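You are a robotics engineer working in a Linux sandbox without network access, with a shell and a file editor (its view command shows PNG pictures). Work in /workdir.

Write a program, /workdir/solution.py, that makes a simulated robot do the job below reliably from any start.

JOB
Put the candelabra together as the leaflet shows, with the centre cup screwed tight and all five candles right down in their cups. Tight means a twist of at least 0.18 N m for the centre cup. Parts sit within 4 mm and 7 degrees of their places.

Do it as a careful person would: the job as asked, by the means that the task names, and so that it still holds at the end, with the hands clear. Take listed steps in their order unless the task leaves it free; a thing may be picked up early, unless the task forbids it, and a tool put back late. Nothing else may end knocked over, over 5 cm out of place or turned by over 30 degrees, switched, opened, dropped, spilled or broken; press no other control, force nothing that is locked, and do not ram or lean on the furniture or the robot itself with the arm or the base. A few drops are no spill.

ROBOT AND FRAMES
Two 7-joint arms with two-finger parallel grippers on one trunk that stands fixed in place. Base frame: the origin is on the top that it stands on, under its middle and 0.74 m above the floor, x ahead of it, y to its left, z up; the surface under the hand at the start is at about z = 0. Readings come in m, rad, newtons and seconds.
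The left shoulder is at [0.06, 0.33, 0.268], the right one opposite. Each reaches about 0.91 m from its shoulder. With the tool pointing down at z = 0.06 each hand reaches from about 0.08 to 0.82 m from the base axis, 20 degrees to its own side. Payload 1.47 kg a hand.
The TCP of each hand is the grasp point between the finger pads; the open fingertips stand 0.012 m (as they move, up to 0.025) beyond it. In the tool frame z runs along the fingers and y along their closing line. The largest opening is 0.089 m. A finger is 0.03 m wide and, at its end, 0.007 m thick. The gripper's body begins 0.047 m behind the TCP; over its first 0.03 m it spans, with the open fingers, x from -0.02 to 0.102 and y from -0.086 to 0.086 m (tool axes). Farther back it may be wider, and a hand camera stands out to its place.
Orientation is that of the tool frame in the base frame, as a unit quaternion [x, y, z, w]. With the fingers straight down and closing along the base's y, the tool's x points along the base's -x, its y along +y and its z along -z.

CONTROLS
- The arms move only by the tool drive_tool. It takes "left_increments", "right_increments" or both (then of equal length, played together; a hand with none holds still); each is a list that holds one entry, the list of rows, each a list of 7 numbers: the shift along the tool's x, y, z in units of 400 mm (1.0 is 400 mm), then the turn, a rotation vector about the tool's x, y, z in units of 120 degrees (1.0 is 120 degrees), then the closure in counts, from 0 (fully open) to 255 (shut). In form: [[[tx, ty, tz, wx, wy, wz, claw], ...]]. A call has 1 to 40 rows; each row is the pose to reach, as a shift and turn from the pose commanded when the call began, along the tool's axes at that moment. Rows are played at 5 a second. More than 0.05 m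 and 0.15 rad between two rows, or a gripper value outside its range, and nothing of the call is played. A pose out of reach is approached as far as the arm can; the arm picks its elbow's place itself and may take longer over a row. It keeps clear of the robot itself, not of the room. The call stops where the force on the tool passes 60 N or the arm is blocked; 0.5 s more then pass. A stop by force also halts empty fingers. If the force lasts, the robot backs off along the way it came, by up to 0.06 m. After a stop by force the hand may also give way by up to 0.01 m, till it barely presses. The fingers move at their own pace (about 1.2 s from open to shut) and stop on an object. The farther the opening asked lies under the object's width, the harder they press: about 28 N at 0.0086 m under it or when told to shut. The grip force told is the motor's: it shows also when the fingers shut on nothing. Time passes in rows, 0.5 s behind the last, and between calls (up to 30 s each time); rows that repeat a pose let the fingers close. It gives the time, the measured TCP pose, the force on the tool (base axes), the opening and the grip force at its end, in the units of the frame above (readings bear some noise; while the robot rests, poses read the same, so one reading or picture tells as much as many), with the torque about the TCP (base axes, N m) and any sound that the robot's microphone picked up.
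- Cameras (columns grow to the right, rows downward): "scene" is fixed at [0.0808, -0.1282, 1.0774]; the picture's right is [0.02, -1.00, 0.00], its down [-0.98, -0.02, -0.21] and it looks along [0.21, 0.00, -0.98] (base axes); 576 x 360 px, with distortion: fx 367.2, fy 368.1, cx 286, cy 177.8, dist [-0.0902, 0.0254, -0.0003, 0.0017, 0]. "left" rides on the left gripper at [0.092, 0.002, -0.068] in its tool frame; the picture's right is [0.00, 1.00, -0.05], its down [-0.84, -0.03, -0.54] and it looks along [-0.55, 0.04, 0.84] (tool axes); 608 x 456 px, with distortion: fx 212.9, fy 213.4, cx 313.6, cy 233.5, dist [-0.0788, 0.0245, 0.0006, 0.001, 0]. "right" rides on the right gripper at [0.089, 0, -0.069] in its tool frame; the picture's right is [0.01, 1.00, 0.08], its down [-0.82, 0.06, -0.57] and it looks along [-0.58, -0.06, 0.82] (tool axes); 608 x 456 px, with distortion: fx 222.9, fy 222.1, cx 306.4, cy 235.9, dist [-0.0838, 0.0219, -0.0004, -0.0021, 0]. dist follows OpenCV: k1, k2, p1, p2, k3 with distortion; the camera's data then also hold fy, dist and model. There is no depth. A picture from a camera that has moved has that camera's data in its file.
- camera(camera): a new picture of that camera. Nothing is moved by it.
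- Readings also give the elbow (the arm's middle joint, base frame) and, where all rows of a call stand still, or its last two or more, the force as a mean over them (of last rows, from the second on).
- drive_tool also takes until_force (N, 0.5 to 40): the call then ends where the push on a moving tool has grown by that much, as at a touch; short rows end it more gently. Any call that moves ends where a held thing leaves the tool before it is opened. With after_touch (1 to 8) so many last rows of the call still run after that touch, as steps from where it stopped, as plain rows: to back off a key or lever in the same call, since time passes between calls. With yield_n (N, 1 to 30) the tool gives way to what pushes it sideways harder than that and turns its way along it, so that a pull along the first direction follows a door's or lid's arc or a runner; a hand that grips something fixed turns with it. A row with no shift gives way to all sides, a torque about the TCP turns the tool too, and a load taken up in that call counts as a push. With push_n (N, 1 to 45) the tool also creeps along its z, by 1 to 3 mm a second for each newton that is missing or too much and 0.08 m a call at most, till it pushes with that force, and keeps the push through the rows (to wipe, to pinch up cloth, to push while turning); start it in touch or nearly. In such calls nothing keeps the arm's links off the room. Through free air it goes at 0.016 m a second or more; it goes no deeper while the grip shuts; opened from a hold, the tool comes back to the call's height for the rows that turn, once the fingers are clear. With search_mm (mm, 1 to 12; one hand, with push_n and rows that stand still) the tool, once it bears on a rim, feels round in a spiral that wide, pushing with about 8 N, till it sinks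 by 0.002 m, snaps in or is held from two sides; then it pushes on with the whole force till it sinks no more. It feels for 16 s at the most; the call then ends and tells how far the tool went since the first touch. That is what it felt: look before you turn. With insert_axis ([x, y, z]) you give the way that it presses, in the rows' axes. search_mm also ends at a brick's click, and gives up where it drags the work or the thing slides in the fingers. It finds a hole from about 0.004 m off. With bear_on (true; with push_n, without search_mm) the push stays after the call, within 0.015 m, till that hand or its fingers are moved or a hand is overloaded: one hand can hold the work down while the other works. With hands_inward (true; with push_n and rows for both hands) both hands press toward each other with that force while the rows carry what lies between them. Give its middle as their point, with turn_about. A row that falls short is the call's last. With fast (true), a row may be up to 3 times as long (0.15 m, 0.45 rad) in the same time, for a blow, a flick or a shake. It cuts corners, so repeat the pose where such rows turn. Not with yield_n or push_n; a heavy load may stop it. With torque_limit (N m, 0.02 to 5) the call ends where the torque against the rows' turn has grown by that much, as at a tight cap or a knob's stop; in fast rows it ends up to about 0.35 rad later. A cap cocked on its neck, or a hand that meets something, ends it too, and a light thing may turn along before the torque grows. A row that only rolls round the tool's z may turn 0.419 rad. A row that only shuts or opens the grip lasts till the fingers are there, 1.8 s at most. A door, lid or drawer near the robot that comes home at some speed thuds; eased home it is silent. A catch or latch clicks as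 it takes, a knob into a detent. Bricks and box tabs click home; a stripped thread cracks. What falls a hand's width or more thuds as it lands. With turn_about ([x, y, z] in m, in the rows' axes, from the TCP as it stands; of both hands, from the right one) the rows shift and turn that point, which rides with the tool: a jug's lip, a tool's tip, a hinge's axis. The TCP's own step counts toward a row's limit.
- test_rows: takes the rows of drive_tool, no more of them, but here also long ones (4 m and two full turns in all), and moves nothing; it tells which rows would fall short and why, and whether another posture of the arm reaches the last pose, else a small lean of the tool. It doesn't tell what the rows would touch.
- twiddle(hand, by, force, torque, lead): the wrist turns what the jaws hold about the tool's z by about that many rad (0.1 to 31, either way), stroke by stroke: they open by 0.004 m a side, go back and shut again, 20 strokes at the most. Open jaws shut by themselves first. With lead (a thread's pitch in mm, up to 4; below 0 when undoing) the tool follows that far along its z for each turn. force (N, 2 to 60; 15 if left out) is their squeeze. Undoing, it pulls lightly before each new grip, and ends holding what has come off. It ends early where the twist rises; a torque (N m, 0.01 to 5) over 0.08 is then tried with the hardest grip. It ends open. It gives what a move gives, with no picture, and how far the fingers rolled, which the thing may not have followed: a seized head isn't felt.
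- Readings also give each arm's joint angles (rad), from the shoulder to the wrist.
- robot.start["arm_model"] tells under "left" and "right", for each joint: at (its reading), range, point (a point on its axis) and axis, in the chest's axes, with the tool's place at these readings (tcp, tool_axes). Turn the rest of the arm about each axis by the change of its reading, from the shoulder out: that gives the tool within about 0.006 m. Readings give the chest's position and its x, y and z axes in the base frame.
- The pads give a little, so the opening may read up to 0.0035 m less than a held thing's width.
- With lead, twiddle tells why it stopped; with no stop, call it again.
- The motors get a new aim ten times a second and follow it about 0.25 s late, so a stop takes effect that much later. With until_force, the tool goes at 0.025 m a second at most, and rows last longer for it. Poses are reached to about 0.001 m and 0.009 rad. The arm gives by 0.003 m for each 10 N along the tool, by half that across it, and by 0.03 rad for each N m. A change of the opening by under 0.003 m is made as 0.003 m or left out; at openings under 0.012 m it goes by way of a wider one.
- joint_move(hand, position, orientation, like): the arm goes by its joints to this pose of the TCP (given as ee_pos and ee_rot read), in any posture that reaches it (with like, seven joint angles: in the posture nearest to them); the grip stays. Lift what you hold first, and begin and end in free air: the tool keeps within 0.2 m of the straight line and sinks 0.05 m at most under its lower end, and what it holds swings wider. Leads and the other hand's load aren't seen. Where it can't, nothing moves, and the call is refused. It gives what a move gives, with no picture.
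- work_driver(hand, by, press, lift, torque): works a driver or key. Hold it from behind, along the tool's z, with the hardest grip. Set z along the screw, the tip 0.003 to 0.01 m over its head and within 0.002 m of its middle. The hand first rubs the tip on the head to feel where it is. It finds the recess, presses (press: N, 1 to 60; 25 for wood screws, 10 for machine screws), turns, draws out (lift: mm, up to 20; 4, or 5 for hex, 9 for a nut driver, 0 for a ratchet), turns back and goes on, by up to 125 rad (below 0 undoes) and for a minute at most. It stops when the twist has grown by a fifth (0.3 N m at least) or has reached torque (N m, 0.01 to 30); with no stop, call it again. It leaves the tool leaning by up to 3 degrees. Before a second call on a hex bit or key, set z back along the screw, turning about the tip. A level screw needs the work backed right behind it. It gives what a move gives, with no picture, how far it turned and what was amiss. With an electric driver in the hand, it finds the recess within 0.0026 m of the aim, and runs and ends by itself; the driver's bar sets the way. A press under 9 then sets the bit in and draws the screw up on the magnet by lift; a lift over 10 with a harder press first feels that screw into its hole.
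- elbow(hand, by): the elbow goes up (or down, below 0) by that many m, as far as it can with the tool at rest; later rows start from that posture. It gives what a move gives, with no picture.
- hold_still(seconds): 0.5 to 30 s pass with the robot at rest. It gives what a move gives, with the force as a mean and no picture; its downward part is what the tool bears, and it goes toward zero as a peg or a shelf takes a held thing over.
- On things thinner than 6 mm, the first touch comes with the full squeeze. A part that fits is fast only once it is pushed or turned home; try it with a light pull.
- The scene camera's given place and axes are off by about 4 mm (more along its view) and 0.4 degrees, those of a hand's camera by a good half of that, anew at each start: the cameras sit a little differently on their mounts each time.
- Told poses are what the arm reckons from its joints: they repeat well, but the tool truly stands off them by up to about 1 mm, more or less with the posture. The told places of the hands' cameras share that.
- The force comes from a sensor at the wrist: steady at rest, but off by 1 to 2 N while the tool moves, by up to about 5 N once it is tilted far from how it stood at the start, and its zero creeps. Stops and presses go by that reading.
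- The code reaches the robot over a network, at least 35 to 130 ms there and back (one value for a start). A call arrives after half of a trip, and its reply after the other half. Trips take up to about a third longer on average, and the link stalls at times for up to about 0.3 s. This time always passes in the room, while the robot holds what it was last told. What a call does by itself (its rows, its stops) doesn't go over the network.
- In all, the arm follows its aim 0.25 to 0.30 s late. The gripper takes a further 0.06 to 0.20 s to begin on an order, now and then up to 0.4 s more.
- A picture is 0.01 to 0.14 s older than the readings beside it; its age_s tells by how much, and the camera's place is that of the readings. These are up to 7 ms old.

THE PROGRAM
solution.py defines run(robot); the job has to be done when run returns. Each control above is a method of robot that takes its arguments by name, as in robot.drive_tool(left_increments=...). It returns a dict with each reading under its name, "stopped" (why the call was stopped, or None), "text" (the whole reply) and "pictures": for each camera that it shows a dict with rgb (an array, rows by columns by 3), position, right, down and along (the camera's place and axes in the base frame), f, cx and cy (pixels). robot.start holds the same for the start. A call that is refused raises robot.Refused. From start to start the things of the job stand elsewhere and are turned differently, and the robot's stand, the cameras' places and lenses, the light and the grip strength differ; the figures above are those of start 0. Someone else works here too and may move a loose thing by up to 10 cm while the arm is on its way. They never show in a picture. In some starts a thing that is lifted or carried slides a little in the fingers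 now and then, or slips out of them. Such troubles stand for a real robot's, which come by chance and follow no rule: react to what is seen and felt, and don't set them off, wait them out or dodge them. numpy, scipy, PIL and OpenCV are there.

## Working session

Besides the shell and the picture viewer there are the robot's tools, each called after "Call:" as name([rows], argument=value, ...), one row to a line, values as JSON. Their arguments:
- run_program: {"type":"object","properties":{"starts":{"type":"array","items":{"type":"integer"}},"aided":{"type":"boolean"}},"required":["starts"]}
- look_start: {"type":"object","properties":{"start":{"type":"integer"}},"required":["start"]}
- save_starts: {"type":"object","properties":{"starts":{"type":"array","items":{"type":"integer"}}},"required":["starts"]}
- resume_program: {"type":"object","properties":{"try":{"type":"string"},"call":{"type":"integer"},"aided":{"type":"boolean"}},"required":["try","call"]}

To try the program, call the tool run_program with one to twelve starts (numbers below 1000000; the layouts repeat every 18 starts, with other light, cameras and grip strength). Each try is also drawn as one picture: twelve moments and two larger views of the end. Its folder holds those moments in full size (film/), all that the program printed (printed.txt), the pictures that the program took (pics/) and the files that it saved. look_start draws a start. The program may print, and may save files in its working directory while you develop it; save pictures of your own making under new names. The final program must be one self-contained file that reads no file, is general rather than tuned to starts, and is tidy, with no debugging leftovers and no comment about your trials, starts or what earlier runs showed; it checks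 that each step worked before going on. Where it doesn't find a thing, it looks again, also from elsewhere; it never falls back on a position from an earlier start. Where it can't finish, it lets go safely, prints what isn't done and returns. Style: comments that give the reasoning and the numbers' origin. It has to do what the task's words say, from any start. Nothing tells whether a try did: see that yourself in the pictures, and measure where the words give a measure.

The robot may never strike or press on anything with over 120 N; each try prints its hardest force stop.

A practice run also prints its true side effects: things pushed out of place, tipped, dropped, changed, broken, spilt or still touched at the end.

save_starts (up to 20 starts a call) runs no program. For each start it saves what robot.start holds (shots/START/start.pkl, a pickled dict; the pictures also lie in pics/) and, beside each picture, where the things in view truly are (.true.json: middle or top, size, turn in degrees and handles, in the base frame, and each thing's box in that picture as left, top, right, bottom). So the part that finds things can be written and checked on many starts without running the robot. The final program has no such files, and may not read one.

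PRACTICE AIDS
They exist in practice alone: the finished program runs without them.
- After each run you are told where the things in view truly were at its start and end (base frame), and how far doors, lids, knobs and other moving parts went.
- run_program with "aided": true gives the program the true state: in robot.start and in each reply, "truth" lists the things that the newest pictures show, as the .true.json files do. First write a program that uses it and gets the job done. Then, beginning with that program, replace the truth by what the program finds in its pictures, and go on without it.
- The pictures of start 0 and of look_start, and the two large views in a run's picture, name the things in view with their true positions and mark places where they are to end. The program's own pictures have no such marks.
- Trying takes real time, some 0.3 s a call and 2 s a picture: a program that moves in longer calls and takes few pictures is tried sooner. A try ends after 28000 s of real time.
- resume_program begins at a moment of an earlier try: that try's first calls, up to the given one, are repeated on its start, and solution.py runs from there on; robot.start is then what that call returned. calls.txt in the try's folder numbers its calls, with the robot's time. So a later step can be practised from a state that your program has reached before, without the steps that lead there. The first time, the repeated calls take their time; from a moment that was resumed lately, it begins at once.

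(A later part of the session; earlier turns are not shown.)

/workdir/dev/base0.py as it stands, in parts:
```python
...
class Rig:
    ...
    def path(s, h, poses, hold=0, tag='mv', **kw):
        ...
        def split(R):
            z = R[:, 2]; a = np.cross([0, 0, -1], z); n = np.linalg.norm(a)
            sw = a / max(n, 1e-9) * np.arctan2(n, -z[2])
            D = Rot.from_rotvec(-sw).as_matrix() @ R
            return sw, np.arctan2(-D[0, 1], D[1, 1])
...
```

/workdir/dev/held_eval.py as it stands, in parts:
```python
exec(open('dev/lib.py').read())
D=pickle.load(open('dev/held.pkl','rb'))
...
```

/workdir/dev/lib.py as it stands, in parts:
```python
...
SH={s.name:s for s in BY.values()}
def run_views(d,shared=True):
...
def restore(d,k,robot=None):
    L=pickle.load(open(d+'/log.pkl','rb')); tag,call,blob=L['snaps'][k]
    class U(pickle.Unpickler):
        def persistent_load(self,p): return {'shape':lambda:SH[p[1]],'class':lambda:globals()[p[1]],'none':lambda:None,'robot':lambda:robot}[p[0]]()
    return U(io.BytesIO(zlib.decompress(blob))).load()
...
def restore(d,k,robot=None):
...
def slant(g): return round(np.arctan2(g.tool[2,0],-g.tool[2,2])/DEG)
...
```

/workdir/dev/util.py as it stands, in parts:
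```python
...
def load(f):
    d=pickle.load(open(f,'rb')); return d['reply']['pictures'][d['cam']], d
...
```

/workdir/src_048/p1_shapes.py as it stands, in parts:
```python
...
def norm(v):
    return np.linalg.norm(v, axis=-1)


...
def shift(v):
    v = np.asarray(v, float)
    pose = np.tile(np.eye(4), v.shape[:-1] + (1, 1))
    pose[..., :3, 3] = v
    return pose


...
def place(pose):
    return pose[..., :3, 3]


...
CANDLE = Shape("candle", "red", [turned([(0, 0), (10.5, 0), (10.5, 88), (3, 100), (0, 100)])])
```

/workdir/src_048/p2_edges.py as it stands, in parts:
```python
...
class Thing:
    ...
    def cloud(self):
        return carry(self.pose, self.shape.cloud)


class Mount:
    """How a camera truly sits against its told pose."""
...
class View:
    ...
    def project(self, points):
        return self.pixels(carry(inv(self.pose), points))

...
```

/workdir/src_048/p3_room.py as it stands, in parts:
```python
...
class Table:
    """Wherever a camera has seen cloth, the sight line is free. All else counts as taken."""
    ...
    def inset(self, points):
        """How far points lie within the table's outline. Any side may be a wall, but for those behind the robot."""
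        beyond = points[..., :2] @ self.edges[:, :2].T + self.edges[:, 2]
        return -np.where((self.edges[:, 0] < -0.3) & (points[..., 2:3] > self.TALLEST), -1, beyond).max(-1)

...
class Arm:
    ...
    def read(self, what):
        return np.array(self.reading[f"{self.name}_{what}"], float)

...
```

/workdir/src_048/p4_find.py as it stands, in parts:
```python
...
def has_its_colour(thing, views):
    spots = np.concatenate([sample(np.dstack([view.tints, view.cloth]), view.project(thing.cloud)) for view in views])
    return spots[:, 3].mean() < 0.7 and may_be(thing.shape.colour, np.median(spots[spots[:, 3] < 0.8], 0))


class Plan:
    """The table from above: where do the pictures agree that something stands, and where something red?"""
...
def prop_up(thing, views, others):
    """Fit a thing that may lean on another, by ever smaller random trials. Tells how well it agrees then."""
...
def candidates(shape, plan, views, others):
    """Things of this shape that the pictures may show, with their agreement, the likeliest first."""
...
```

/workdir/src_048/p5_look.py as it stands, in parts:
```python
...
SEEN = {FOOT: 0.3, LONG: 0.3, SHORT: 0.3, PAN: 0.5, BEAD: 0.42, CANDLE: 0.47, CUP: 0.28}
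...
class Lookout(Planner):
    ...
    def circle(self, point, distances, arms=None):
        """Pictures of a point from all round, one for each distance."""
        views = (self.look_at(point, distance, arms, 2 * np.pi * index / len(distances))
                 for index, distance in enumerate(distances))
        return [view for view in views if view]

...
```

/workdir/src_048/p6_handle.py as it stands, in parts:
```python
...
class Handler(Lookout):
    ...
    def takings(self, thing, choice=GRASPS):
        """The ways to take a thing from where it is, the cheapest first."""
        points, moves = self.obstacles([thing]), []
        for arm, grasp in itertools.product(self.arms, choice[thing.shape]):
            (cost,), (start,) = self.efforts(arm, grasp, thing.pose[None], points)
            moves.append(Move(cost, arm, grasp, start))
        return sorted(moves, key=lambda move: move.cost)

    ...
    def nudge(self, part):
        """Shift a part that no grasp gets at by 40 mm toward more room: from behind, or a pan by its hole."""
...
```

```bash
cd /workdir && cat src/p4_find.py src/p5_look.py
```

```text
# ---------------------------------------------------------------------------
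# Finding the parts
# ---------------------------------------------------------------------------

UPRIGHT, LYING, INVERTED = np.eye(4), turn(X, np.pi / 2), turn(X, np.pi)
# How each part can rest, and the turn about the vertical after which it looks the same from afar (0: round).
TOPPLED = [(turn(X, roll * DEG), 2 * np.pi) for roll in (77.5, 101.5)]  # a branch rocks over its sockets' flanges
FELLED = [(LYING @ turn(X, prop), 2 * np.pi) for prop in (0, 0.3, -0.3)]  # a candle may have one end on its block
RESTS = {FOOT: [(UPRIGHT, 0)],
         LONG: [(UPRIGHT, np.pi), (INVERTED, np.pi), *TOPPLED],
         SHORT: [(UPRIGHT, np.pi), (INVERTED, np.pi), *TOPPLED],
         CANDLE: [(UPRIGHT, 0), *FELLED],
         PAN: [(UPRIGHT, 0), (INVERTED, 0)],
         CUP: [(UPRIGHT, 0), (INVERTED, 0), (LYING, 2 * np.pi)],
         BEAD: [(UPRIGHT, 0), (LYING, np.pi)]}


def rested(shape, poses, level):
    """The poses raised or lowered till the part's lowest point is at that level."""
    return shift((level - carry(poses, shape.points)[..., 2].min(-1))[..., None] * Z) @ poses


def may_be(colour, tints):
    """Which tints may be of that colour. The ranges overlap, since hues and light vary."""
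    # Redness is about 0.65 for wax and 0.05 for metal; yellowness about 0.75 for brass and 0.3 for silver.
    redness, yellowness = tints[..., 0] - 0.4 * tints[..., 1], tints[..., 1]
    return {"red": redness > 0.32, "gold": (redness < 0.45) & (yellowness > 0.42),
            "silver": (redness < 0.3) & (yellowness < 0.65)}[colour]


def has_its_colour(thing, views):
    spots = np.concatenate([sample(np.dstack([view.tints, view.cloth]), view.project(thing.cloud)) for view in views])
    return spots[:, 3].mean() < 0.7 and may_be(thing.shape.colour, np.median(spots[spots[:, 3] < 0.8], 0))


class Plan:
    """The table from above: where do the pictures agree that something stands, and where something red?"""

    CELL = 0.003

    def __init__(self, table, views, known):
        self.table = table
        xs, ys = 0.38 + span(0.48, self.CELL), span(0.85, self.CELL)
        self.cells = lattice(xs, ys, [table.level]).reshape(len(xs), len(ys), 3)
        within = table.inset(self.cells) > 0.02  # the foot of a wall is no part
        for shoulder in table.shoulders:
            within &= norm((self.cells - shoulder)[..., :2]) > table.BASE
        for thing in known:  # left out, so that a part right beside one still stands out
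            low = thing.cloud[thing.cloud[:, 2] < table.level + 0.045]
            near = norm((self.cells - thing.middle)[..., :2]) < thing.shape.radius + 0.01
            within[near] &= cKDTree(low[:, :2]).query(self.cells[near][:, :2])[0] > 5 * MM
        # One slice cuts all that lies on the table, two more cut standing candles.
        points = self.cells[within] + np.array([0.01, 0.035, 0.09])[:, None, None] * Z
        votes = np.zeros(points.shape)
        for view in views:
            pixels = view.project(points)
            steep = unit(view.eye - points)[..., 2] > 0.5  # cloth is hard to tell at a low angle
            framed = view.frames(pixels) & steep
            column, row = pixels[framed].round().astype(int).T
            votes[framed] += np.c_[np.ones(len(row)), view.cloth[row, column], may_be("red", view.tints[row, column])]
        bare, red = np.moveaxis(votes[..., 1:] / (votes[..., :1] + 0.1), -1, 0)
        seen = votes[..., 0] > 0
        solid = seen * (1 - 2.5 * bare).clip(0, None)
        layers = np.zeros((4, len(xs), len(ys)), np.float32)
        layers[:, within] = seen[0], solid[0], (solid * red)[0], (solid * red)[1:].min(0)
        self.seen, self.solid, self.red_low, self.red_high = layers

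    def proposals(self, shape, rest, period, count):
        """The poses at which the part's footprint stands out most from its surroundings, with that contrast."""
        yaws = np.arange(0, period or 1e-3, 0.008 / shape.radius)
        poses = rested(shape, turn(Z, yaws) @ rest @ shift(-shape.middle), 0)
        half = int(shape.radius / self.CELL) + 8
        # Shadows and blur widen what isn't cloth by about two cells.
        layer, halo = (self.solid, 2.3) if shape is not CANDLE else (self.red_low if period else self.red_high, 1)
        scores = []
        for points in carry(poses, shape.points):
            outside = np.ones((2 * half + 1,) * 2, bool)
            outside[tuple((points[:, :2].T / self.CELL).round().astype(int) + half)] = False
            inner = ndimage.binary_fill_holes(ndimage.distance_transform_edt(outside) <= halo)
            ring = ndimage.binary_dilation(inner, iterations=3) & ~inner
            filled, beset, seen = (cv2.filter2D(image, -1, mask / mask.sum())
                                   for image, mask in ((layer, inner), (layer, ring), (self.seen, ring)))
            scores.append(filled - beset / (seen + 0.05))
        best = ndimage.gaussian_filter(np.max(scores, 0), 1)
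        peaks = (best == ndimage.maximum_filter(best, 9)) & (best > 0.1)
        order = np.argsort(-best[peaks])[:count]
        return zip(shift(self.cells[peaks][order]) @ poses[np.argmax(scores, 0)[peaks][order]], best[peaks][order])


def fineness(view, point):
    """Pixels to a metre at that point."""
    return view.focal[0] / norm(point - view.eye)


def clearest(thing, views, count):
    """The views that show the thing whole and largest."""
    def merit(view):
        return (view.shows(thing.cloud).mean() - 0.5) * fineness(view, thing.middle) * unit(view.eye - thing.middle)[2]

    merits = np.array([merit(view) for view in views])
    return [views[i] for i in np.argsort(-merits)[:count] if merits[i] > 0]


def seek(group, views, reach, swing=0.0, others=()):
    """Shift the group along the table and turn it about the vertical to where it agrees best, coarse to fine."""
    pixel = 1 / max(fineness(view, group[0].middle) for view in views)
    radius = max(thing.shape.radius for thing in group)
    while reach > 1.5 * pixel:
        step = max(reach / 8, pixel)
        x, y, yaw = lattice(span(reach, step), span(reach, step), span(swing, 2 * step / radius)).T
        motions = shift(np.c_[x, y, 0 * x]) @ about(group[0].middle, turn(Z, yaw))
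        best = motions[agreement(group, views, motions, others, blur=0.5 * step / pixel, most=150).argmax()]
        for thing in group:
            thing.pose = best @ thing.pose
        reach, swing = 1.4 * step, min(swing, 3 * step / radius)


def track(group, views, others, reach, swing=0.0):
    """Fit things that rest on the table anew, near where they were. Tells how well they agree then."""
    if group[0].shape is CANDLE:  # its lower end may be hidden in the block
        views = [view.near(carry(group[0].pose, 0.1 * Z), 0.075) for view in views]
    seek(group, views, reach, swing, others)
    refine(group, views, [2 * MM, 2 * MM, 0, 0, 0, min(swing, 3 * DEG)], others, reaches=(2.5, 1.5))
    return agreement(group, views, others=others)[0]


def prop_up(thing, views, others):
    """Fit a thing that may lean on another, by ever smaller random trials. Tells how well it agrees then."""
    shape, chance = thing.shape, np.random.default_rng(0)
    levers = np.sqrt(shape.radius ** 2 - (shape.high - shape.middle) ** 2)
    for reach in np.array([9, 7, 5, 3, 2]) * MM:
        trials = reach * chance.normal(size=(1500, 6)) * np.linspace(0, 1, 1500)[:, None] ** 0.2
        poses = shift(trials[:, :3] * (0.5, 0.5, 1)) @ thing.pose @ about(shape.middle, turn(trials[:, 3:] / levers))
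        blur = 0.3 * reach * fineness(views[0], thing.middle)
        thing.pose = poses[agreement([thing], views, poses @ inv(thing.pose), others, blur, most=150).argmax()]
    refine([thing], views, np.r_[[MM] * 3, MM / levers], others,
           frame=thing.pose @ shift(shape.middle), reaches=(2.5, 1.5))
    return track([thing], views, others, 0)


def hugs(thing, others):
    """Whether a thing lies so close to another that it may be no more than that one's edges."""
    tree = cKDTree(thing.cloud)
    return any(norm((other.middle - thing.middle)[:2]) < 0.015 or (tree.query(other.cloud)[0] < 3 * MM).sum() > 12
               for other in others if other is not thing)


def pierces(thing, others):
    """Whether a thing reaches into another, by more than the few points that may where they touch."""
    def sunk(a, b):
        return b.shape.contains(carry(inv(b.pose), a.cloud)).sum()

    return any(sunk(thing, other) + sunk(other, thing) > 12 for other in others)


def candidates(shape, plan, views, others):
    """Things of this shape that the pictures may show, with their agreement, the likeliest first."""
    found = []
    for rest, period in RESTS[shape]:
        for pose, contrast in plan.proposals(shape, rest, period, 4 if shape.radius > 0.08 else 20):
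            thing = Thing(shape, pose)
            shown = clearest(thing, views, 4)
            if shown and has_its_colour(thing, shown):
                seek([thing], shown, 0.012, 0.016 / shape.radius if period else 0)
                # From afar a pan looks the same either way up; upright is the likelier.
                score = agreement([thing], shown)[0] - 0.15 * (rest is INVERTED)
                # Where the map shows something tall, it is more likely a tin; among candles, a corner of their block.
                on_block = any(t.shape is CANDLE and norm((t.middle - thing.middle)[:2]) < 0.035 for t in others)
                doubt = plan.table.height_at(thing.middle) / 2 + 0.3 * hugs(thing, others) + 0.1 * on_block
                found.append((score + 0.3 * contrast - doubt, score, thing))
    return [(score, thing) for _, score, thing in sorted(found, key=lambda entry: -entry[0])]


# ---------------------------------------------------------------------------
# Looking round
# ---------------------------------------------------------------------------

KIT = {LONG: 1, SHORT: 1, PAN: 4, BEAD: 1, CANDLE: 5, CUP: 1}
BRANCHES = (LONG, SHORT)
# The least agreement at which a part counts as seen: well over half of what it gives in its true place.
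SEEN = {FOOT: 0.3, LONG: 0.3, SHORT: 0.3, PAN: 0.5, BEAD: 0.42, CANDLE: 0.47, CUP: 0.28}
STUD_TOP = 0.161


def upright(thing):
    return thing.pose[2, 2] > 0.9


def round_from_above(thing):
    return thing.shape not in BRANCHES and abs(thing.pose[2, 2]) > 0.9


def plumb(arm, point):
    """The tool at that point, straight down and rolled as it is now."""
    return shift(point) @ turn(Z, heading(arm.pose[:3, 1]) - np.pi / 2) @ DOWN


class Lookout(Planner):
    """Finds the parts and keeps their places up to date."""

    def __init__(self, robot):
        super().__init__(robot)
        self.foot, self.built = None, []  # built: the foot and all that is on it

    def look_round(self):
        """Roll each hand on the spot, to learn how far the table extends before the arms go anywhere."""
        for arm in self.arms:
            start = arm.pose
            for roll in (110 * DEG, -110 * DEG):
                with contextlib.suppress(NoWay):
                    self.travel(arm, start @ turn(Z, roll), yielding=True)
                    self.table.carve(arm.look())

    def survey(self, again):
        """Pictures of the whole table; each time again they are taken from another side."""
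        views, bearing = [], again * 2.1 if again else None
        for arm in self.arms[::-1]:
            for row, y in enumerate((0.09, 0.29, 0.5)):
                for x in (0.58, 0.38, 0.18)[::(-1) ** row]:
                    point = np.array([x, np.sign(arm.shoulder[1]) * y, self.table.level])
                    if self.table.inset(point) > 0:
                        view = self.look_at(point, 0.4, [arm], bearing)
                        views.append(view or self.look_at(point, 0.45, None, bearing))
        self.table.place_leaflet()
        return [view for view in views if view]

    def circle(self, point, distances, arms=None):
        """Pictures of a point from all round, one for each distance."""
        views = (self.look_at(point, distance, arms, 2 * np.pi * index / len(distances))
                 for index, distance in enumerate(distances))
        return [view for view in views if view]

    def identify(self, thing):
        """Tell from close by how a part lies, and how well it agrees then."""
        shape, others = thing.shape, [t for t in self.things if t is not thing]
        close = max(0.2, 2 * shape.radius)
        views = self.circle(thing.middle, [close] * 3) or self.circle(thing.middle, [close + 0.1] * 3)
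        # A branch's line is plain from afar; for the small parts every heading is tried.
        stride, swing = (np.pi, 6 * DEG) if shape in BRANCHES else (60 * DEG, 30 * DEG)
        fits = []
        for rest, period in RESTS[shape] if views else ():
            for yaw in heading(thing.pose[:3, 0]) + np.arange(0, period or 1, stride):
                pose = shift(thing.middle) @ turn(Z, yaw) @ rest @ shift(-shape.middle)
                guess = Thing(shape, rested(shape, pose, self.table.level))
                # Unlikely rests have to fit clearly better: on its head (but for a flat pan), or leaning on
                # something (but for a candle, which falls beside its block).
                doubt = 0.06 * (rest is INVERTED and shape is not PAN)
                fits.append((track([guess], views, others, 0.024, swing * bool(period)), doubt, copy.copy(guess)))
                if shape is not FOOT and fits[-1][0] > 0.4 * max(fit[0] for fit in fits):
                    fits.append((prop_up(guess, views, others), doubt + 0.1 * (shape is not CANDLE), guess))
        possible = [(score, doubt, guess.pose) for score, doubt, guess in fits
                    if guess.cloud[:, 2].min() > self.table.level - 3 * MM and not pierces(guess, others)]
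        score, _, thing.pose = max(possible, key=lambda fit: fit[0] - fit[1], default=(0, 0, thing.pose))
        return score

    def find(self, wanted, views, fallen=False):
        """Those parts of the wanted shapes that the pictures show; they join the known things."""
        plan, found = Plan(self.table, views, self.things), []
        for shape in (shape for shape in (FOOT, *KIT) if shape in wanted):
            count, refuted = wanted.count(shape), []
            for score, thing in candidates(shape, plan, views, self.things):
                if count == 0 or len(refuted) == 4:
                    break
                # A fallen part may lie on one of another kind.
                rivals = refuted + [t for t in self.things if t.shape is shape or not fallen]
                if score < SEEN[shape] / 3 or hugs(thing, rivals):
                    continue
                proposal = copy.copy(thing)
                self.things.append(thing)
                if fallen or shape is CUP or score < SEEN[shape] or not upright(thing):
                    score = self.identify(thing)
                elif shape is CANDLE:  # the holes of its block end 4 mm above the table
                    thing.pose = shift(4 * MM * Z) @ thing.pose
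                if score < SEEN[shape] + 0.15 * hugs(thing, self.things):
                    self.things.remove(thing)
                    refuted.append(proposal)
                else:
                    self.table.claim(thing)
                    found.append(thing)
                    count -= 1
        return found

    def has_strayed(self, thing, views):
        """Whether the pictures show that a thing is gone from its place. If it was only nudged, they are followed."""
        shown, others, nudged = clearest(thing, views, 4), [t for t in self.things if t is not thing], copy.copy(thing)
        if len(shown) < 2:
            return False
        score = track([nudged], shown, others, 0.012, 0 if round_from_above(thing) else 0.012 / thing.shape.radius)
        if score > SEEN[thing.shape] and apart(nudged.pose, thing.pose) > 5 * MM:
            thing.pose = nudged.pose
        return score < 0.8 * SEEN[thing.shape]

    def find_again(self, thing):
        """The pose of a thing that isn't where it was: look close by first, then all over the table."""
        last = thing.middle * (1, 1, 0) + self.table.level * Z
        for attempt in range(4):
            # While the hands look for it, it stays among the obstacles.
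            views = self.survey(attempt - 1) if attempt else self.circle(last, [0.42] * 4)
            # In falling, it may have knocked others out of place.
            lost = [thing] + [t for t in self.things if t not in self.built + [thing]
                              and (attempt or norm(t.middle - last) < 0.3) and self.has_strayed(t, views)]
            everything, poses = self.things, {}
            self.things = [t for t in everything if t not in lost + self.built * (thing is self.foot)]
            try:
                found = self.find([t.shape for t in lost], views, fallen=thing is not self.foot)
            finally:
                self.things = everything
            pairs = itertools.product(lost, found)
            for old, new in sorted(pairs, key=lambda pair: norm(pair[0].middle - pair[1].middle)):
                if old.shape is new.shape and old not in poses and new in found:
                    poses[old] = new.pose
                    found.remove(new)
            for stray in lost[1:]:
                stray.pose = poses.get(stray, stray.pose)
            if thing in poses:
                return poses[thing]
        raise Hopeless(f"the {thing.shape.name} is nowhere to be seen")

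    def sight_post(self, views):
        """Find which way the foot's square post faces."""
        post = [view.near(carry(self.foot.pose, 0.125 * Z), 0.03) for view in views]
        poses = self.foot.pose @ turn(Z, np.arange(-45, 45, 3) * DEG)
        scores = [agreement([Thing(FOOT, pose)], post)[0] for pose in poses]
        self.foot.pose = poses[ndimage.gaussian_filter1d(scores, 1, mode="wrap").argmax()]
        refine([self.foot], post, [0, 0, 0, 0, 0, 2 * DEG], reaches=(2, 1.5))

    def circle_post(self, arms=None):
        """Five sides, so that each picture sees the square at another angle."""
        return self.circle(carry(self.foot.pose, 0.13 * Z), (0.22, 0.15, 0.22, 0.15, 0.22), arms)

    def feel_level(self, arm):
        """Touch the foot's stud with the shut fingers: that gives the table's level."""
        over = plumb(arm, carry(self.foot.pose, (STUD_TOP + fingertip(0)) * Z))
        self.travel(arm, shift(0.02 * Z) @ over)
        arm.open_to(0)
        touched = arm.feel(shift(-0.008 * Z) @ over, 2, step=MM)
        level = place(arm.pose)[2] - fingertip(0) - STUD_TOP
        arm.move(shift(0.03 * Z) @ over)
        if not touched:
            raise Trouble("the foot's stud is not where it was seen")
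        self.table.level, self.foot.pose = level, rested(FOOT, self.foot.pose, level)

    def calibrate(self):
        """Learn how each hand's camera sits, from pictures all round the foot."""
        foot, taken = self.foot, []
        for arm in sorted(self.arms, key=lambda arm: norm(arm.shoulder - foot.middle)):
            arm.mount.error = np.eye(4)
            views = self.circle_post([arm])
            if len(views) < 2:
                continue
            seek([foot], views, 0.012)
            for _ in range(2):
                refine([foot], views, [5 * MM, 5 * MM, 5 * MM * (not taken), 0, 0, 0],
                       mount=arm.mount, reaches=(5, 3, 2, 1.5))
                if not taken:
                    self.sight_post(views)
            if min(agreement([foot], [view])[0] for view in views) < SEEN[FOOT]:
                raise Trouble("the foot can't be made out clearly")
            if not taken:
                self.feel_level(arm)
                refine([foot], views, [2 * MM, 2 * MM, 0, 0, 0, 0], mount=arm.mount)
            taken += views
        self.sight_post(taken)

    def missing(self):
        return list((collections.Counter(KIT) - collections.Counter(t.shape for t in self.things)).elements())

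    def take_stock(self):
        """Find the foot, calibrate on it, then find the other parts."""
        views = [arm.first_view for arm in self.arms]
        self.look_round()
        for again in range(4):
            with contextlib.suppress(Trouble):
                views = self.survey(again) + views * (again == 0)
                if not self.built:
                    self.things = []
                    for self.foot in self.find([FOOT], views):
                        self.calibrate()
                        self.built = [self.foot]
                if self.built and len(self.missing()) == len(self.find(self.missing(), views)):
                    return
        raise Hopeless("not found: " + ", ".join(shape.name for shape in (self.missing() if self.built else [FOOT])))

    def sight_stand(self, views):
        """Bring the place of the foot and all on it up to date. Tells whether it is still about there."""
        if not views:
            return False
        before = [thing.pose for thing in self.built]
        seek(self.built, views, 0.012, others=self.things)
        for thing in self.built:
            if thing.shape in BRANCHES:  # each has 6 degrees of play to either side on the post
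                group = [thing] + [t for t in self.built if abs(carry(inv(thing.pose), t.middle)[0]) > 0.05]
                swings = about(thing.middle, turn(Z, span(14 * DEG, 0.5 * DEG)))
                best = swings[agreement(group, views, swings, self.things, blur=1).argmax()]
                for member in group:
                    member.pose = best @ member.pose
                refine(group, views, [0, 0, 0, 0, 0, DEG], self.things, reaches=(2.5, 1.5))
        if track(self.built, views, self.things, 0, DEG * (len(self.built) > 1)) > SEEN[FOOT]:
            return True
        for thing, pose in zip(self.built, before):
            thing.pose = pose
        return False

    def regain_stand(self):
        """Make sure of the stand's place after a mishap, which may have shifted or turned it."""
        if self.sight_stand(self.circle(self.foot.middle, [0.35] * 2)):
            return
        motion = shift(place(self.find_again(self.foot)) - place(self.foot.pose))
        for thing in self.built:
            thing.pose = motion @ thing.pose
        bare = len(self.built) == 1
        views = self.circle_post() if bare else self.circle(self.foot.middle, [0.35] * 3)
        if views:
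            track(self.built, views, self.things, 0.004, 0 if bare else np.pi)
        if not self.sight_stand(views):
            raise Trouble("the foot can't be made out clearly")
        if bare:
            self.sight_post(views)
```

```bash
cd /workdir && sed -n 640,816p runs/051_start1020/printed.txt | grep -E '^\*|TROUBLE| look ' | cut -c1-90 | awk '/look/{printf "%s ",$3; next}{print ""; print}'; cat /tmp/o2 /tmp/o4
```

```text
* candidates candle [0.34, 0.39, 0.37, 0.23, 0.23, 0.22, 0.06, 0.17] (4.0s)
122 123 124 
* identify candle 0.42 err [  6.3 -39.1 -34.4] tilt 84.2/0 (16.3s)
125 126 127 
* identify candle 0.42 err [197.  415.1   0.5] tilt 90.0/90 (19.7s)

* identify candle 0.00 err [-177.6   74.8  -29. ] tilt 72.8/0 (0.8s)
128 129 130 131 132 133 134 135 136 137 138 139 140 141 142 143 144 
* candidates candle [-0.01, -0.04, -0.04, -0.02, -0.03, -0.05, -0.04] (4.3s)
145 146 147 148 149 150 151 152 153 154 155 156 157 158 159 160 161 
* candidates candle [0.04, 0.0, -0.03, -0.03, -0.02, -0.02, -0.04, -0.05] (4.9s)
162 163 164 165 166 167 168 169 170 171 172 173 174 175 176 177 178 
* candidates candle [0.34, 0.33, 0.32, 0.31, 0.29, 0.3, 0.25, 0.24] (6.7s)
179 180 181 
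* identify candle 0.68 err [ 289.1  500.  -142. ] tilt 72.8/3 (11.4s)

* find candle err [ 289.1  500.  -142. ] tilt 72.8/3 (19.0s)

* ==== advance candle after call 678 [snap 24]

  TROUBLE neither hand gets at the candle [snap 25]
candle        b        n 422 med [1.34 0.04 0.67 0.5 ] sd [0.74 0.57 1.24 0.29] bad 6
         023_start6 [94, 95] [ 1.  -0.1  3.2  0.9] true off [0.7 0.3 4.4] [0.61 0.68]
         027_start39 [127, 128] [-2.  -0.6 19.1  1.5] true off [-0.5 -0.1 19.1] [0.46 0.46]
         028_start116 [79, 80] [ 0.9  0.6 -2.   1. ] true off [-0.1  0.1  0. ] [0.47 0.52]
         033_start205 [90, 91] [ 3.9  2.5 -5.3  1.1] true off [ 0.2 -0.1  0.1] [0.31 0.38]
         044_start400 [75, 76] [ 2.2 -0.9 -2.3  0.9] true off [1.7 0.4 1.1] [0.52 0.57]
         044_start409 [91, 92] [ 2.4 -1.5 -2.5  0.7] true off [ 0.9  1.5 -0.2] [0.56 0.61]
candle        e        n 422 med [1.34 0.04 0.69 0.5 ] sd [0.74 0.58 1.24 0.28] bad 6
         023_start6 [94, 95] [ 1.  -0.1  3.2  0.9] true off [0.7 0.3 4.4] [0.61 0.68]
         027_start39 [127, 128] [-2.  -0.6 19.1  1.5] true off [-0.5 -0.1 19.1] [0.46 0.46]
         028_start116 [79, 80] [ 0.9  0.6 -2.   1. ] true off [-0.1  0.1  0. ] [0.47 0.52]
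         033_start205 [90, 91] [ 3.9  2.5 -5.3  1.1] true off [ 0.2 -0.1  0.1] [0.31 0.38]
         044_start400 [75, 76] [ 2.2 -0.9 -2.3  0.9] true off [1.7 0.4 1.1] [0.52 0.57]
         044_start409 [91, 92] [ 2.4 -1.5 -2.5  0.7] true off [ 0.9  1.5 -0.2] [0.56 0.61]
long branch   b        n 19 med [0.65 0.06 0.31 0.46] sd [0.7  0.47 0.61 0.33] bad 0
long branch   e        n 19 med [0.65 0.06 0.31 0.46] sd [0.7  0.47 0.61 0.33] bad 0
short branch  b        n 17 med [0.11 0.08 1.03 0.49] sd [0.81 0.41 0.63 0.37] bad 0
short branch  e        n 17 med [0.11 0.08 1.03 0.49] sd [0.82 0.41 0.64 0.37] bad 0
bead          b        n 35 med [0.61 0.23 0.63 0.38] sd [0.9  0.47 0.65 0.22] bad 0
bead          e        n 35 med [0.55 0.23 0.63 0.37] sd [0.89 0.47 0.66 0.22] bad 0
drip pan      b        n 100 med [ 0.62 -0.02  0.82  0.31] sd [0.76 0.45 0.55 0.19] bad 0
drip pan      e        n 100 med [ 0.55 -0.02  0.84  0.33] sd [0.73 0.45 0.55 0.19] bad 0
candle        b        n 185 med [ 1.49 -0.07  0.9   0.53] sd [1.68 0.55 1.18 0.5 ] bad 3
         028_start110 [101] [ 0.6  0.1 -3.2  0.5] true off [ 0.3 -0.3  1.9] [0.56 0.64]
         044_start406 [136] [ 1.3  0.2 -3.7  1. ] true off [ 3.6  0.6 -1.8] [0.65 0.65]
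         051_start1018 [122] [13.6 -0.8 -6.8  1.2] true off [  9.9   0.5 -13.6] [0.52 0.65]
candle        e        n 185 med [ 1.49 -0.07  0.91  0.53] sd [1.68 0.55 1.41 0.51] bad 7
         027_start39 [110] [ 9.5  1.2 -3.5  3.6] true off [  9.2   0.1 -15.1] [0.35 0.6 ]
         028_start110 [101] [ 0.6  0.1 -3.2  0.5] true off [ 0.3 -0.3  1.9] [0.56 0.64]
         033_start205 [88] [-0.9  0.7 -4.4  0.5] true off [-0.7 -0.5 -0.1] [0.57 0.64]
         044_start406 [136] [ 1.3  0.2 -3.7  1. ] true off [ 3.6  0.6 -1.8] [0.65 0.65]
         044_start406 [154] [ 0.4 -0.8 -3.2  0.7] true off [0.6 0.5 1.7] [0.57 0.64]
         051_start1018 [90] [-0.1  0.8 -6.6  0.6] true off [ 0.1 -1.2  0.7] [0.56 0.61]
         051_start1018 [122] [13.6 -0.8 -6.8  1.2] true off [  9.9   0.5 -13.6] [0.52 0.65]
centre cup    b        n 64 med [-0.36  0.2   0.56  0.81] sd [1.09 0.54 0.84 0.65] bad 0
centre cup    e        n 64 med [-0.36  0.2   0.56  0.82] sd [1.1  0.54 0.85 0.65] bad 0
```

```bash
cd /workdir && cat > /tmp/h1.py <<'E'
exec(open('dev/lib.py').read())
d='runs/051_start1020'
V,M,L=run_views(d,False)
ims=[]
for k in (118,119,120,121,125,179,180,181):
    im=V[k].rgb.copy(); cv2.putText(im,str(k),(5,20),0,0.7,(255,255,0),2)
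    cv2.circle(im,tuple(V[k].project(np.array([0.138,0.352,0.007])).astype(int)),25,(0,255,255),1)
    ims.append(cv2.resize(im,(500,375)))
im=np.vstack([np.hstack(ims[:4]),np.hstack(ims[4:])])
cv2.imwrite('view/h1.png',im[:,:,::-1])
E
python3 /tmp/h1.py; sed -n 1,72p src/p3_room.py
```

```text
# ---------------------------------------------------------------------------
# The table and what stands on it
# ---------------------------------------------------------------------------

class Table:
    """Wherever a camera has seen cloth, the sight line is free. All else counts as taken."""

    CELL = 0.01
    LEAFLET = np.array([0.193, 0.42, 0.265])  # the depth, width and height of this A3 card, which leans back
    TALLEST = 0.28  # nothing on the table is taller than the leaflet
    BASE = 0.11  # the radius of the arms' bases, which stand on it and may hide its corners

    def __init__(self, shoulders):
        self.level = -0.005  # midway in the range that the robot's stand allows, till it is felt
        self.shoulders = np.array(shoulders)
        self.xs, self.ys = 0.35 + span(0.75, self.CELL), span(1.0, self.CELL)  # all that the arms reach
        self.cells = lattice(self.xs, self.ys, [0.0])
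        self.heights = np.full(len(self.cells), self.TALLEST)
        self.edges, self.leaflet = None, np.empty((0, 3))

    def carve(self, view):
        for height in np.arange(0, self.TALLEST - 0.01, 0.02):
            open_cells = np.flatnonzero(self.heights > height)
            pixels = view.project(self.cells[open_cells] + (self.level + height) * Z)
            framed = view.frames(pixels)
            column, row = pixels[framed].round().astype(int).T
            self.heights[open_cells[framed][view.cloth[row, column] > 0]] = height
        bare = ndimage.binary_opening((self.heights == 0).reshape(len(self.xs), -1), np.ones((4, 4)))
        corners = np.vstack([self.cells[bare.ravel()], *(self.shoulders + spun(self.BASE * X, Z, 8))])
        self.edges = ConvexHull(corners[:, :2]).equations

    def place_leaflet(self):
        """Sight lines pass under the leaflet and would carve off its top, so place it by its lower edge."""
        taken = np.float32(self.heights > 0).reshape(len(self.xs), -1)
        steps, turns, scores = span(0.27, self.CELL), turn(Z, span(80 * DEG, 2 * DEG)), []
        for x, y, _ in carry(inv(turns), lattice(steps, steps, [0])).transpose(0, 2, 1):
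            # A strip behind that edge is hidden; before it and past both its ends there is cloth.
            past, strip = abs(y) - self.LEAFLET[1] / 2, (0 <= x) & (x < 0.06)
            hidden, before, ends = (mask / mask.sum() for mask in (
                strip & (past < 0), (-0.04 < x) & (x < 0) & (past < 0), strip & (0 <= past) & (past < 0.04)))
            scores.append(cv2.filter2D(taken, -1, (3 * hidden - 2 * before - ends).reshape(len(steps), -1)).ravel())
        best, cell = divmod(np.argmax(scores), len(self.cells))
        up, along = lattice(np.linspace(0.3, 1, 24), np.linspace(-0.55, 0.55, 46)).T  # its upper part, a little wider
        self.leaflet = carry(shift(self.cells[cell]) @ turns[best], np.c_[up, along, up] * self.LEAFLET)

    def inset(self, points):
        """How far points lie within the table's outline. Any side may be a wall, but for those behind the robot."""
        beyond = points[..., :2] @ self.edges[:, :2].T + self.edges[:, 2]
        return -np.where((self.edges[:, 0] < -0.3) & (points[..., 2:3] > self.TALLEST), -1, beyond).max(-1)

    def height_at(self, point):
        return self.heights[norm((self.cells - point)[:, :2]).argmin()]

    def claim(self, thing):
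        """Take a recognised part off the map; from now on its own shape stands for it."""
        # A standing candle has its block, 24 mm high, for up to 45 mm round it.
        in_block = thing.shape is CANDLE and thing.pose[2, 2] > 0.9
        close = np.flatnonzero(norm((self.cells - thing.middle)[:, :2]) < 0.2)
        close = close[cKDTree(thing.cloud[:, :2]).query(self.cells[close, :2])[0] < (0.045 if in_block else 0.025)]
        self.heights[close] = np.minimum(self.heights[close], 0.024 * in_block)

    def clutter(self):
        """Surface points of all that the map holds."""
        heights = self.heights * (self.inset(self.cells) > 0)
        lowest = ndimage.minimum_filter(heights.reshape(len(self.xs), -1), 3).ravel()
        layers = [self.cells[(lowest < z) & (z < heights)] + z * Z for z in np.arange(0.01, self.TALLEST, 0.02)]
        tops = (self.cells + heights[:, None] * Z)[heights > 0]
        return np.concatenate([*layers, tops, self.leaflet]) + self.level * Z
```

View /workdir/view/h1.png

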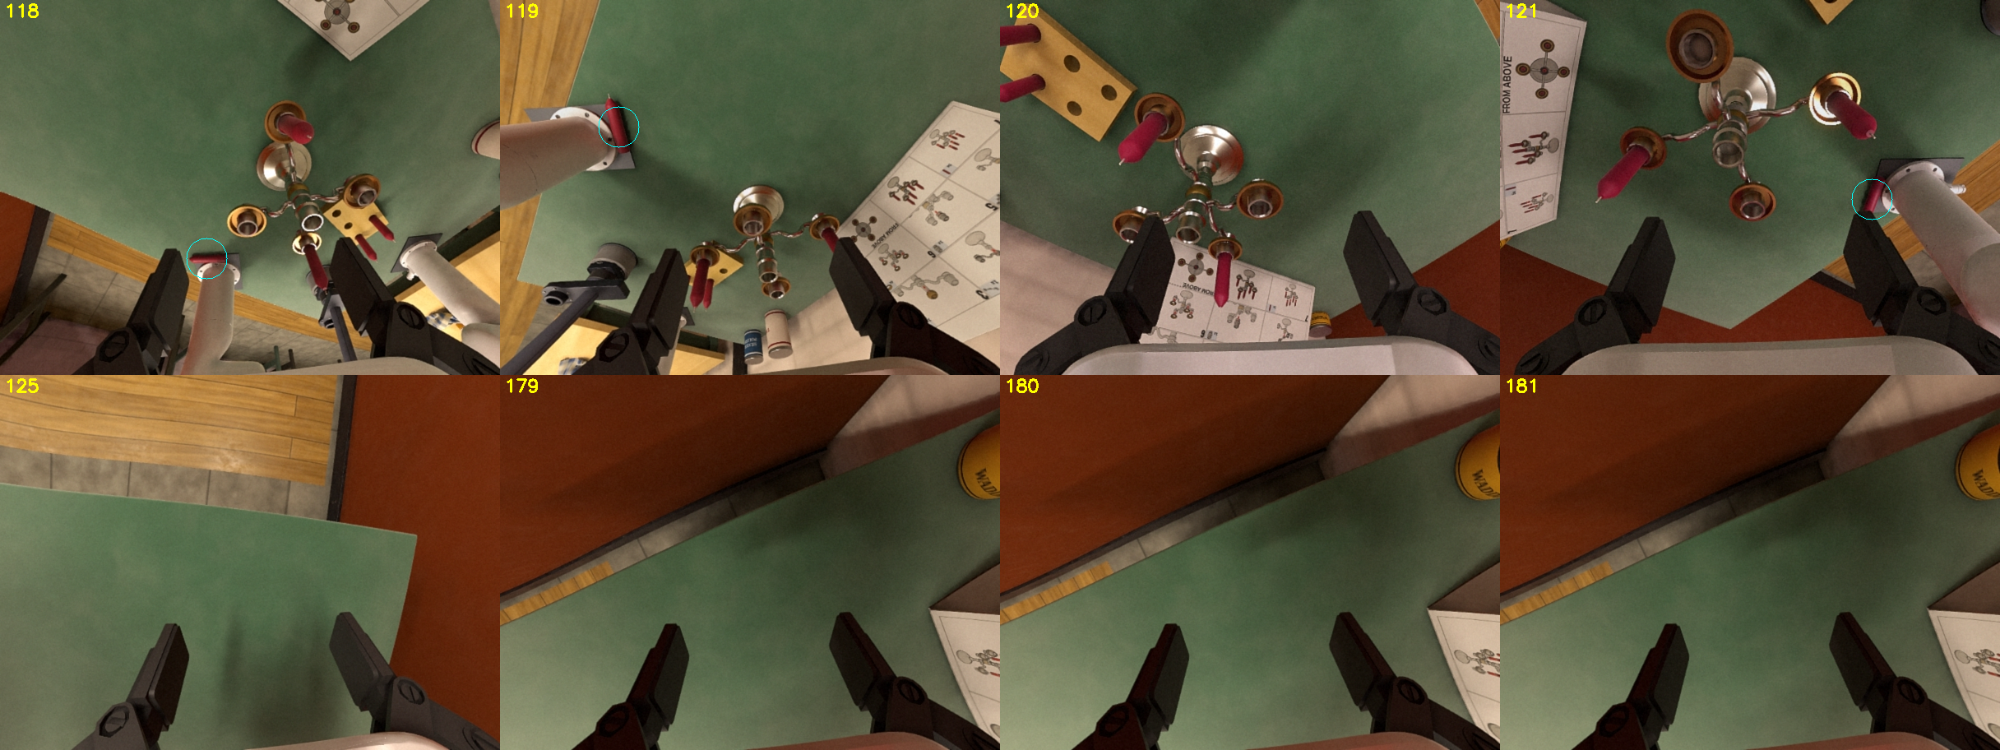

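```bash
cd /workdir && cat /tmp/o4; cat > /tmp/h5.py <<'E'
exec(open('dev/lib.py').read())
d='runs/051_start1020'
job,seat=restore(d,24)
p=seat.part
print(p.middle,job.table.inset(p.middle),p.cloud[:,2].min()-job.table.level)
V,M,L=run_views(d,False)
print(has_its_colour(p,V[179:182]))
true=[t for t in V[119].truth if t['name']=='red candle' and t['tilt']>45][0]; print(true)
job.things.remove(p)
for base in (0.11,0.07):
    Table.BASE=base
    plan=Plan(job.table,V[118:122],job.things)
    C=candidates(CANDLE,plan,V[118:122],job.things)
    print([(round(s,2),t.middle,round(float(job.table.inset(t.middle)),3)) for s,t in C[:4]])
job.things.append(p)
p.pose=C[0][1].pose
print(prop_up(p,[V[119],V[121]],[]),p.middle)
print([ (round(m.cost,2),m.arm.name,slant(m.grasp)) for m in job.takings(p)[:3]])
class Stop(Exception): pass
def ot(self,o):
    import sys; l=sys._getframe(1).f_locals; print('nudge',l['cost'],self.name,place(l['tool']),l['tool'][:3,2],l['way']); l['part'].pose=shift(.04*l['way'])@l['part'].pose; raise Stop
Arm.open_to=ot
for i in range(4):
    try: job.nudge(p)
    except Stop: print(p.middle,[ (round(m.cost,2),m.arm.name,slant(m.grasp)) for m in job.takings(p)[:2]])
E
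python3 /tmp/h5.py
```

```text
[0.8  0.67 0.02] 0.0029514573100346553 0.0011030965924529838
False
{'name': 'red candle', 'centre': [0.135, 0.352, 0.007], 'size': [0.021, 0.021, 0.1], 'yaw': -2.0, 'tilt': 90, 'foot_top_z': [-0.006, 0.02]}
[(np.float64(0.34), array([ 0.17, -0.15,  0.01]), 0.317), (np.float64(0.39), array([0.35, 0.75, 0.02]), 0.032), (np.float64(0.37), array([0.34, 0.76, 0.01]), 0.018), (np.float64(0.23), array([ 0.19, -0.15,  0.02]), 0.33)]
[(np.float64(0.6), array([0.14, 0.35, 0.01]), 0.15), (np.float64(0.56), array([0.15, 0.35, 0.02]), 0.155), (np.float64(0.51), array([0.14, 0.35, 0.02]), 0.152), (np.float64(0.34), array([ 0.17, -0.15,  0.01]), 0.317)]
0.7271277520487031 [0.14 0.35 0.01]
[(np.float64(14.44), 'left', 41), (np.float64(14.45), 'right', -118), (np.float64(14.54), 'left', -41)]Traceback (most recent call last):
  File "/tmp/h5.py", line 24, in <module>
    try: job.nudge(p)
         ~~~~~~~~~^^^
  File "/workdir/src/p6_handle.py", line 294, in nudge
    raise NoWay(f"neither hand gets at the {part.shape.name}")
NoWay: neither hand gets at the candle
```

```bash
cd /workdir && cat > /tmp/h6.py <<'E'
exec(open('dev/lib.py').read())
import re
cnt=collections.Counter()
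for d in sorted(glob.glob('runs/0[2-5]*')):
    if int(d[5:8]) not in (27,28,33,43,44,51) or not os.path.exists(d+'/log.pkl'): continue
    E=pickle.load(open(d+'/log.pkl','rb'))['views']
    fs=[f for f in sorted(glob.glob(d+'/pics/*.png'),key=lambda f:int(os.path.basename(f).split('_')[0])) if '/000_' not in f and 'scene' not in f][-len(E):]
    ks=[]
    for l in open(d+'/printed.txt'):
        m=re.match(r'\s+\[\d+\] look (\d+)',l)
        if m: ks.append(int(m[1]))
        if l.startswith('* '):
            m=re.match(r'\* identify (\D+) ([\d.]+) ',l)
            if m and ks and float(m[2])>SEEN[SH[m[1]]] and ks[-1]+1<len(E):
                ks=ks[-3:]; n,p,_=E[ks[-1]]['things'][-1]; t0=Thing(SH[n],p)
                T=[Thing(SH[n2],p2) for n2,p2,_ in E[ks[-1]+1]['things'] if n2==m[1]]
                if T:
                    t=min(T,key=lambda t:norm(t.middle-t0.middle))
                    V=[]
                    for k in ks:
                        mm=Mount(); mm.error=E[k]['mount']; V.append(View(dict(E[k]['pic'],rgb=cv2.imread(fs[k])[:,:,::-1]),mm,E[k]['tool'],E[k]['opening']))
                    ok=has_its_colour(t,V); cnt[m[1],bool(ok)]+=1
                    if not ok: print(d,ks,l[:80].strip(),t.middle)
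            ks=[]
print(cnt)
E
python3 /tmp/h6.py; cat /tmp/o4
```

```text
runs/027_start35 [50, 51, 52] * identify centre cup 0.40 err [ 0.5  0.6 -0.2] tilt 90.0/90 (6.3s) [0.37 0.01 0.01]
runs/043_start300 [148, 149, 150] * identify candle 0.89 err [ 0.5  0.3 -0.6] tilt 88.9/90 (10.7s) [0.5  0.03 0.01]
runs/043_start303 [160, 161, 162] * identify centre cup 0.40 err [ 2.5 -2.1 -0.3] tilt 90.0/79 (19.5s) [0.21 0.19 0.01]
runs/043_start304 [171, 172, 173] * identify bead 0.48 err [  19.9 -147.     7.6] tilt 90.0/0 (2.4s) [0.03 0.04 0.01]
runs/043_start305 [125, 126, 127] * identify bead 0.64 at [296.  618.1  14.5] tilt 95.8 yaw 40.8 (2.7s) [0.3  0.62 0.01]
runs/043_start305 [135, 136, 137] * identify bead 0.44 at [549.3 258.5   9.9] tilt 90.0 yaw 33.4 (2.6s) [0.66 0.39 0.01]
runs/043_start305 [138, 139, 140] * identify bead 0.44 at [680.8 374.4   9.9] tilt 90.0 yaw 34.6 (2.8s) [0.37 0.21 0.  ]
runs/043_start305 [313, 314, 315] * identify candle 0.94 err [ 0.1 -0.2 -1.1] tilt 90.3/90 (12.5s) [0.56 0.1  0.  ]
runs/043_start305 [323, 324, 325] * identify candle 0.90 err [-0.5 -0.1 -0.1] tilt 90.0/90 (12.5s) [0.52 0.13 0.  ]
runs/043_start305 [333, 334, 335] * identify candle 0.86 err [ 0.4  0.1 -2. ] tilt 88.0/90 (9.4s) [ 0.56  0.13 -0.  ]
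runs/043_start305 [340, 341, 342] * identify candle 0.92 err [ 1.6 -0.3 10.6] tilt 107.2/90 (10.3s) [0.57 0.14 0.01]
runs/043_start309 [215, 216, 217] * identify candle 0.91 err [-0.  -0.6 -4.5] tilt 75.0/72 (9.5s) [ 0.36 -0.46  0.02]
runs/051_start1020 [179, 180, 181] * identify candle 0.68 err [ 289.1  500.  -142. ] tilt 72.8/3 (11.4s) [0.8  0.67 0.02]
runs/051_start1020 [425, 426, 427] * identify candle 0.53 err [ 290.2  498.9 -100.2] tilt 82.5/3 (15.3s) [0.84 0.65 0.06]
runs/051_start1020 [475, 476, 477] * identify candle 0.54 err [ 219.1  557.5 -103.8] tilt 81.4/3 (14.1s) [0.77 0.71 0.06]
runs/051_start1020 [502, 503, 504] * identify candle 0.51 err [177.3 589.3 -87.5] tilt 61.2/3 (14.1s) [0.67 0.8  0.08]
runs/051_start1020 [711, 712, 713] * identify candle 0.57 err [ 192.5  578.6 -102.9] tilt 78.9/3 (14.3s) [0.74 0.73 0.06]
Counter({('centre cup', True): 137, ('candle', True): 64, ('drip pan', True): 50, ('long branch', True): 45, ('bead', True): 41, ('short branch', True): 11, ('candle', False): 11, ('bead', False): 4, ('centre cup', False): 2})
long branch   b        n 94 med [ 0.57 -0.01  0.76  0.4 ] sd [0.54 0.53 0.84 0.22] bad 1
         027_start6 [73, 74] [-0.1 -0.1  6.   0.3] true off [-0.3  0.1  5.8] [0.38 0.38]
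long branch   e        n 94 med [ 0.57 -0.01  0.76  0.4 ] sd [0.55 0.53 0.76 0.22] bad 1
         027_start6 [73, 74] [-0.4 -0.1  4.5  0.2] true off [-0.3  0.1  5.8] [0.38 0.38]
short branch  b        n 90 med [ 0.67 -0.08  0.94  0.42] sd [0.62 0.58 0.61 0.3 ] bad 1
         033_start205 [51, 52] [-0.5  2.5  0.4  2.2] true off [-0.6 -1.  -0.2] [0.26 0.26]
short branch  e        n 90 med [ 0.67 -0.08  0.93  0.42] sd [0.63 0.58 0.61 0.3 ] bad 1
         033_start205 [51, 52] [-0.5  2.5  0.4  2.2] true off [-0.6 -1.  -0.2] [0.26 0.26]
bead          b        n 83 med [0.8  0.08 0.64 0.35] sd [0.6  0.47 0.64 0.44] bad 0
bead          e        n 83 med [0.8  0.08 0.64 0.35] sd [0.6  0.47 0.64 0.44] bad 0
drip pan      b        n 342 med [0.75 0.05 0.58 0.34] sd [0.57 0.5  0.63 0.18] bad 1
         033_start205 [63, 64] [ 1.2  2.9 -1.   0.3] true off [ 0.2 -0.7 -0.8] [0.38 0.38]
drip pan      e        n 342 med [0.73 0.05 0.6  0.35] sd [0.56 0.5  0.64 0.18] bad 1
         033_start205 [63, 64] [ 1.2  2.9 -1.   0.3] true off [ 0.2 -0.7 -0.8] [0.38 0.38]
centre cup    b        n 90 med [-0.71 -0.03  1.25  1.28] sd [0.73 0.63 0.64 0.43] bad 0
centre cup    e        n 90 med [-0.71 -0.03  1.25  1.28] sd [0.71 0.63 0.64 0.43] bad 0
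```

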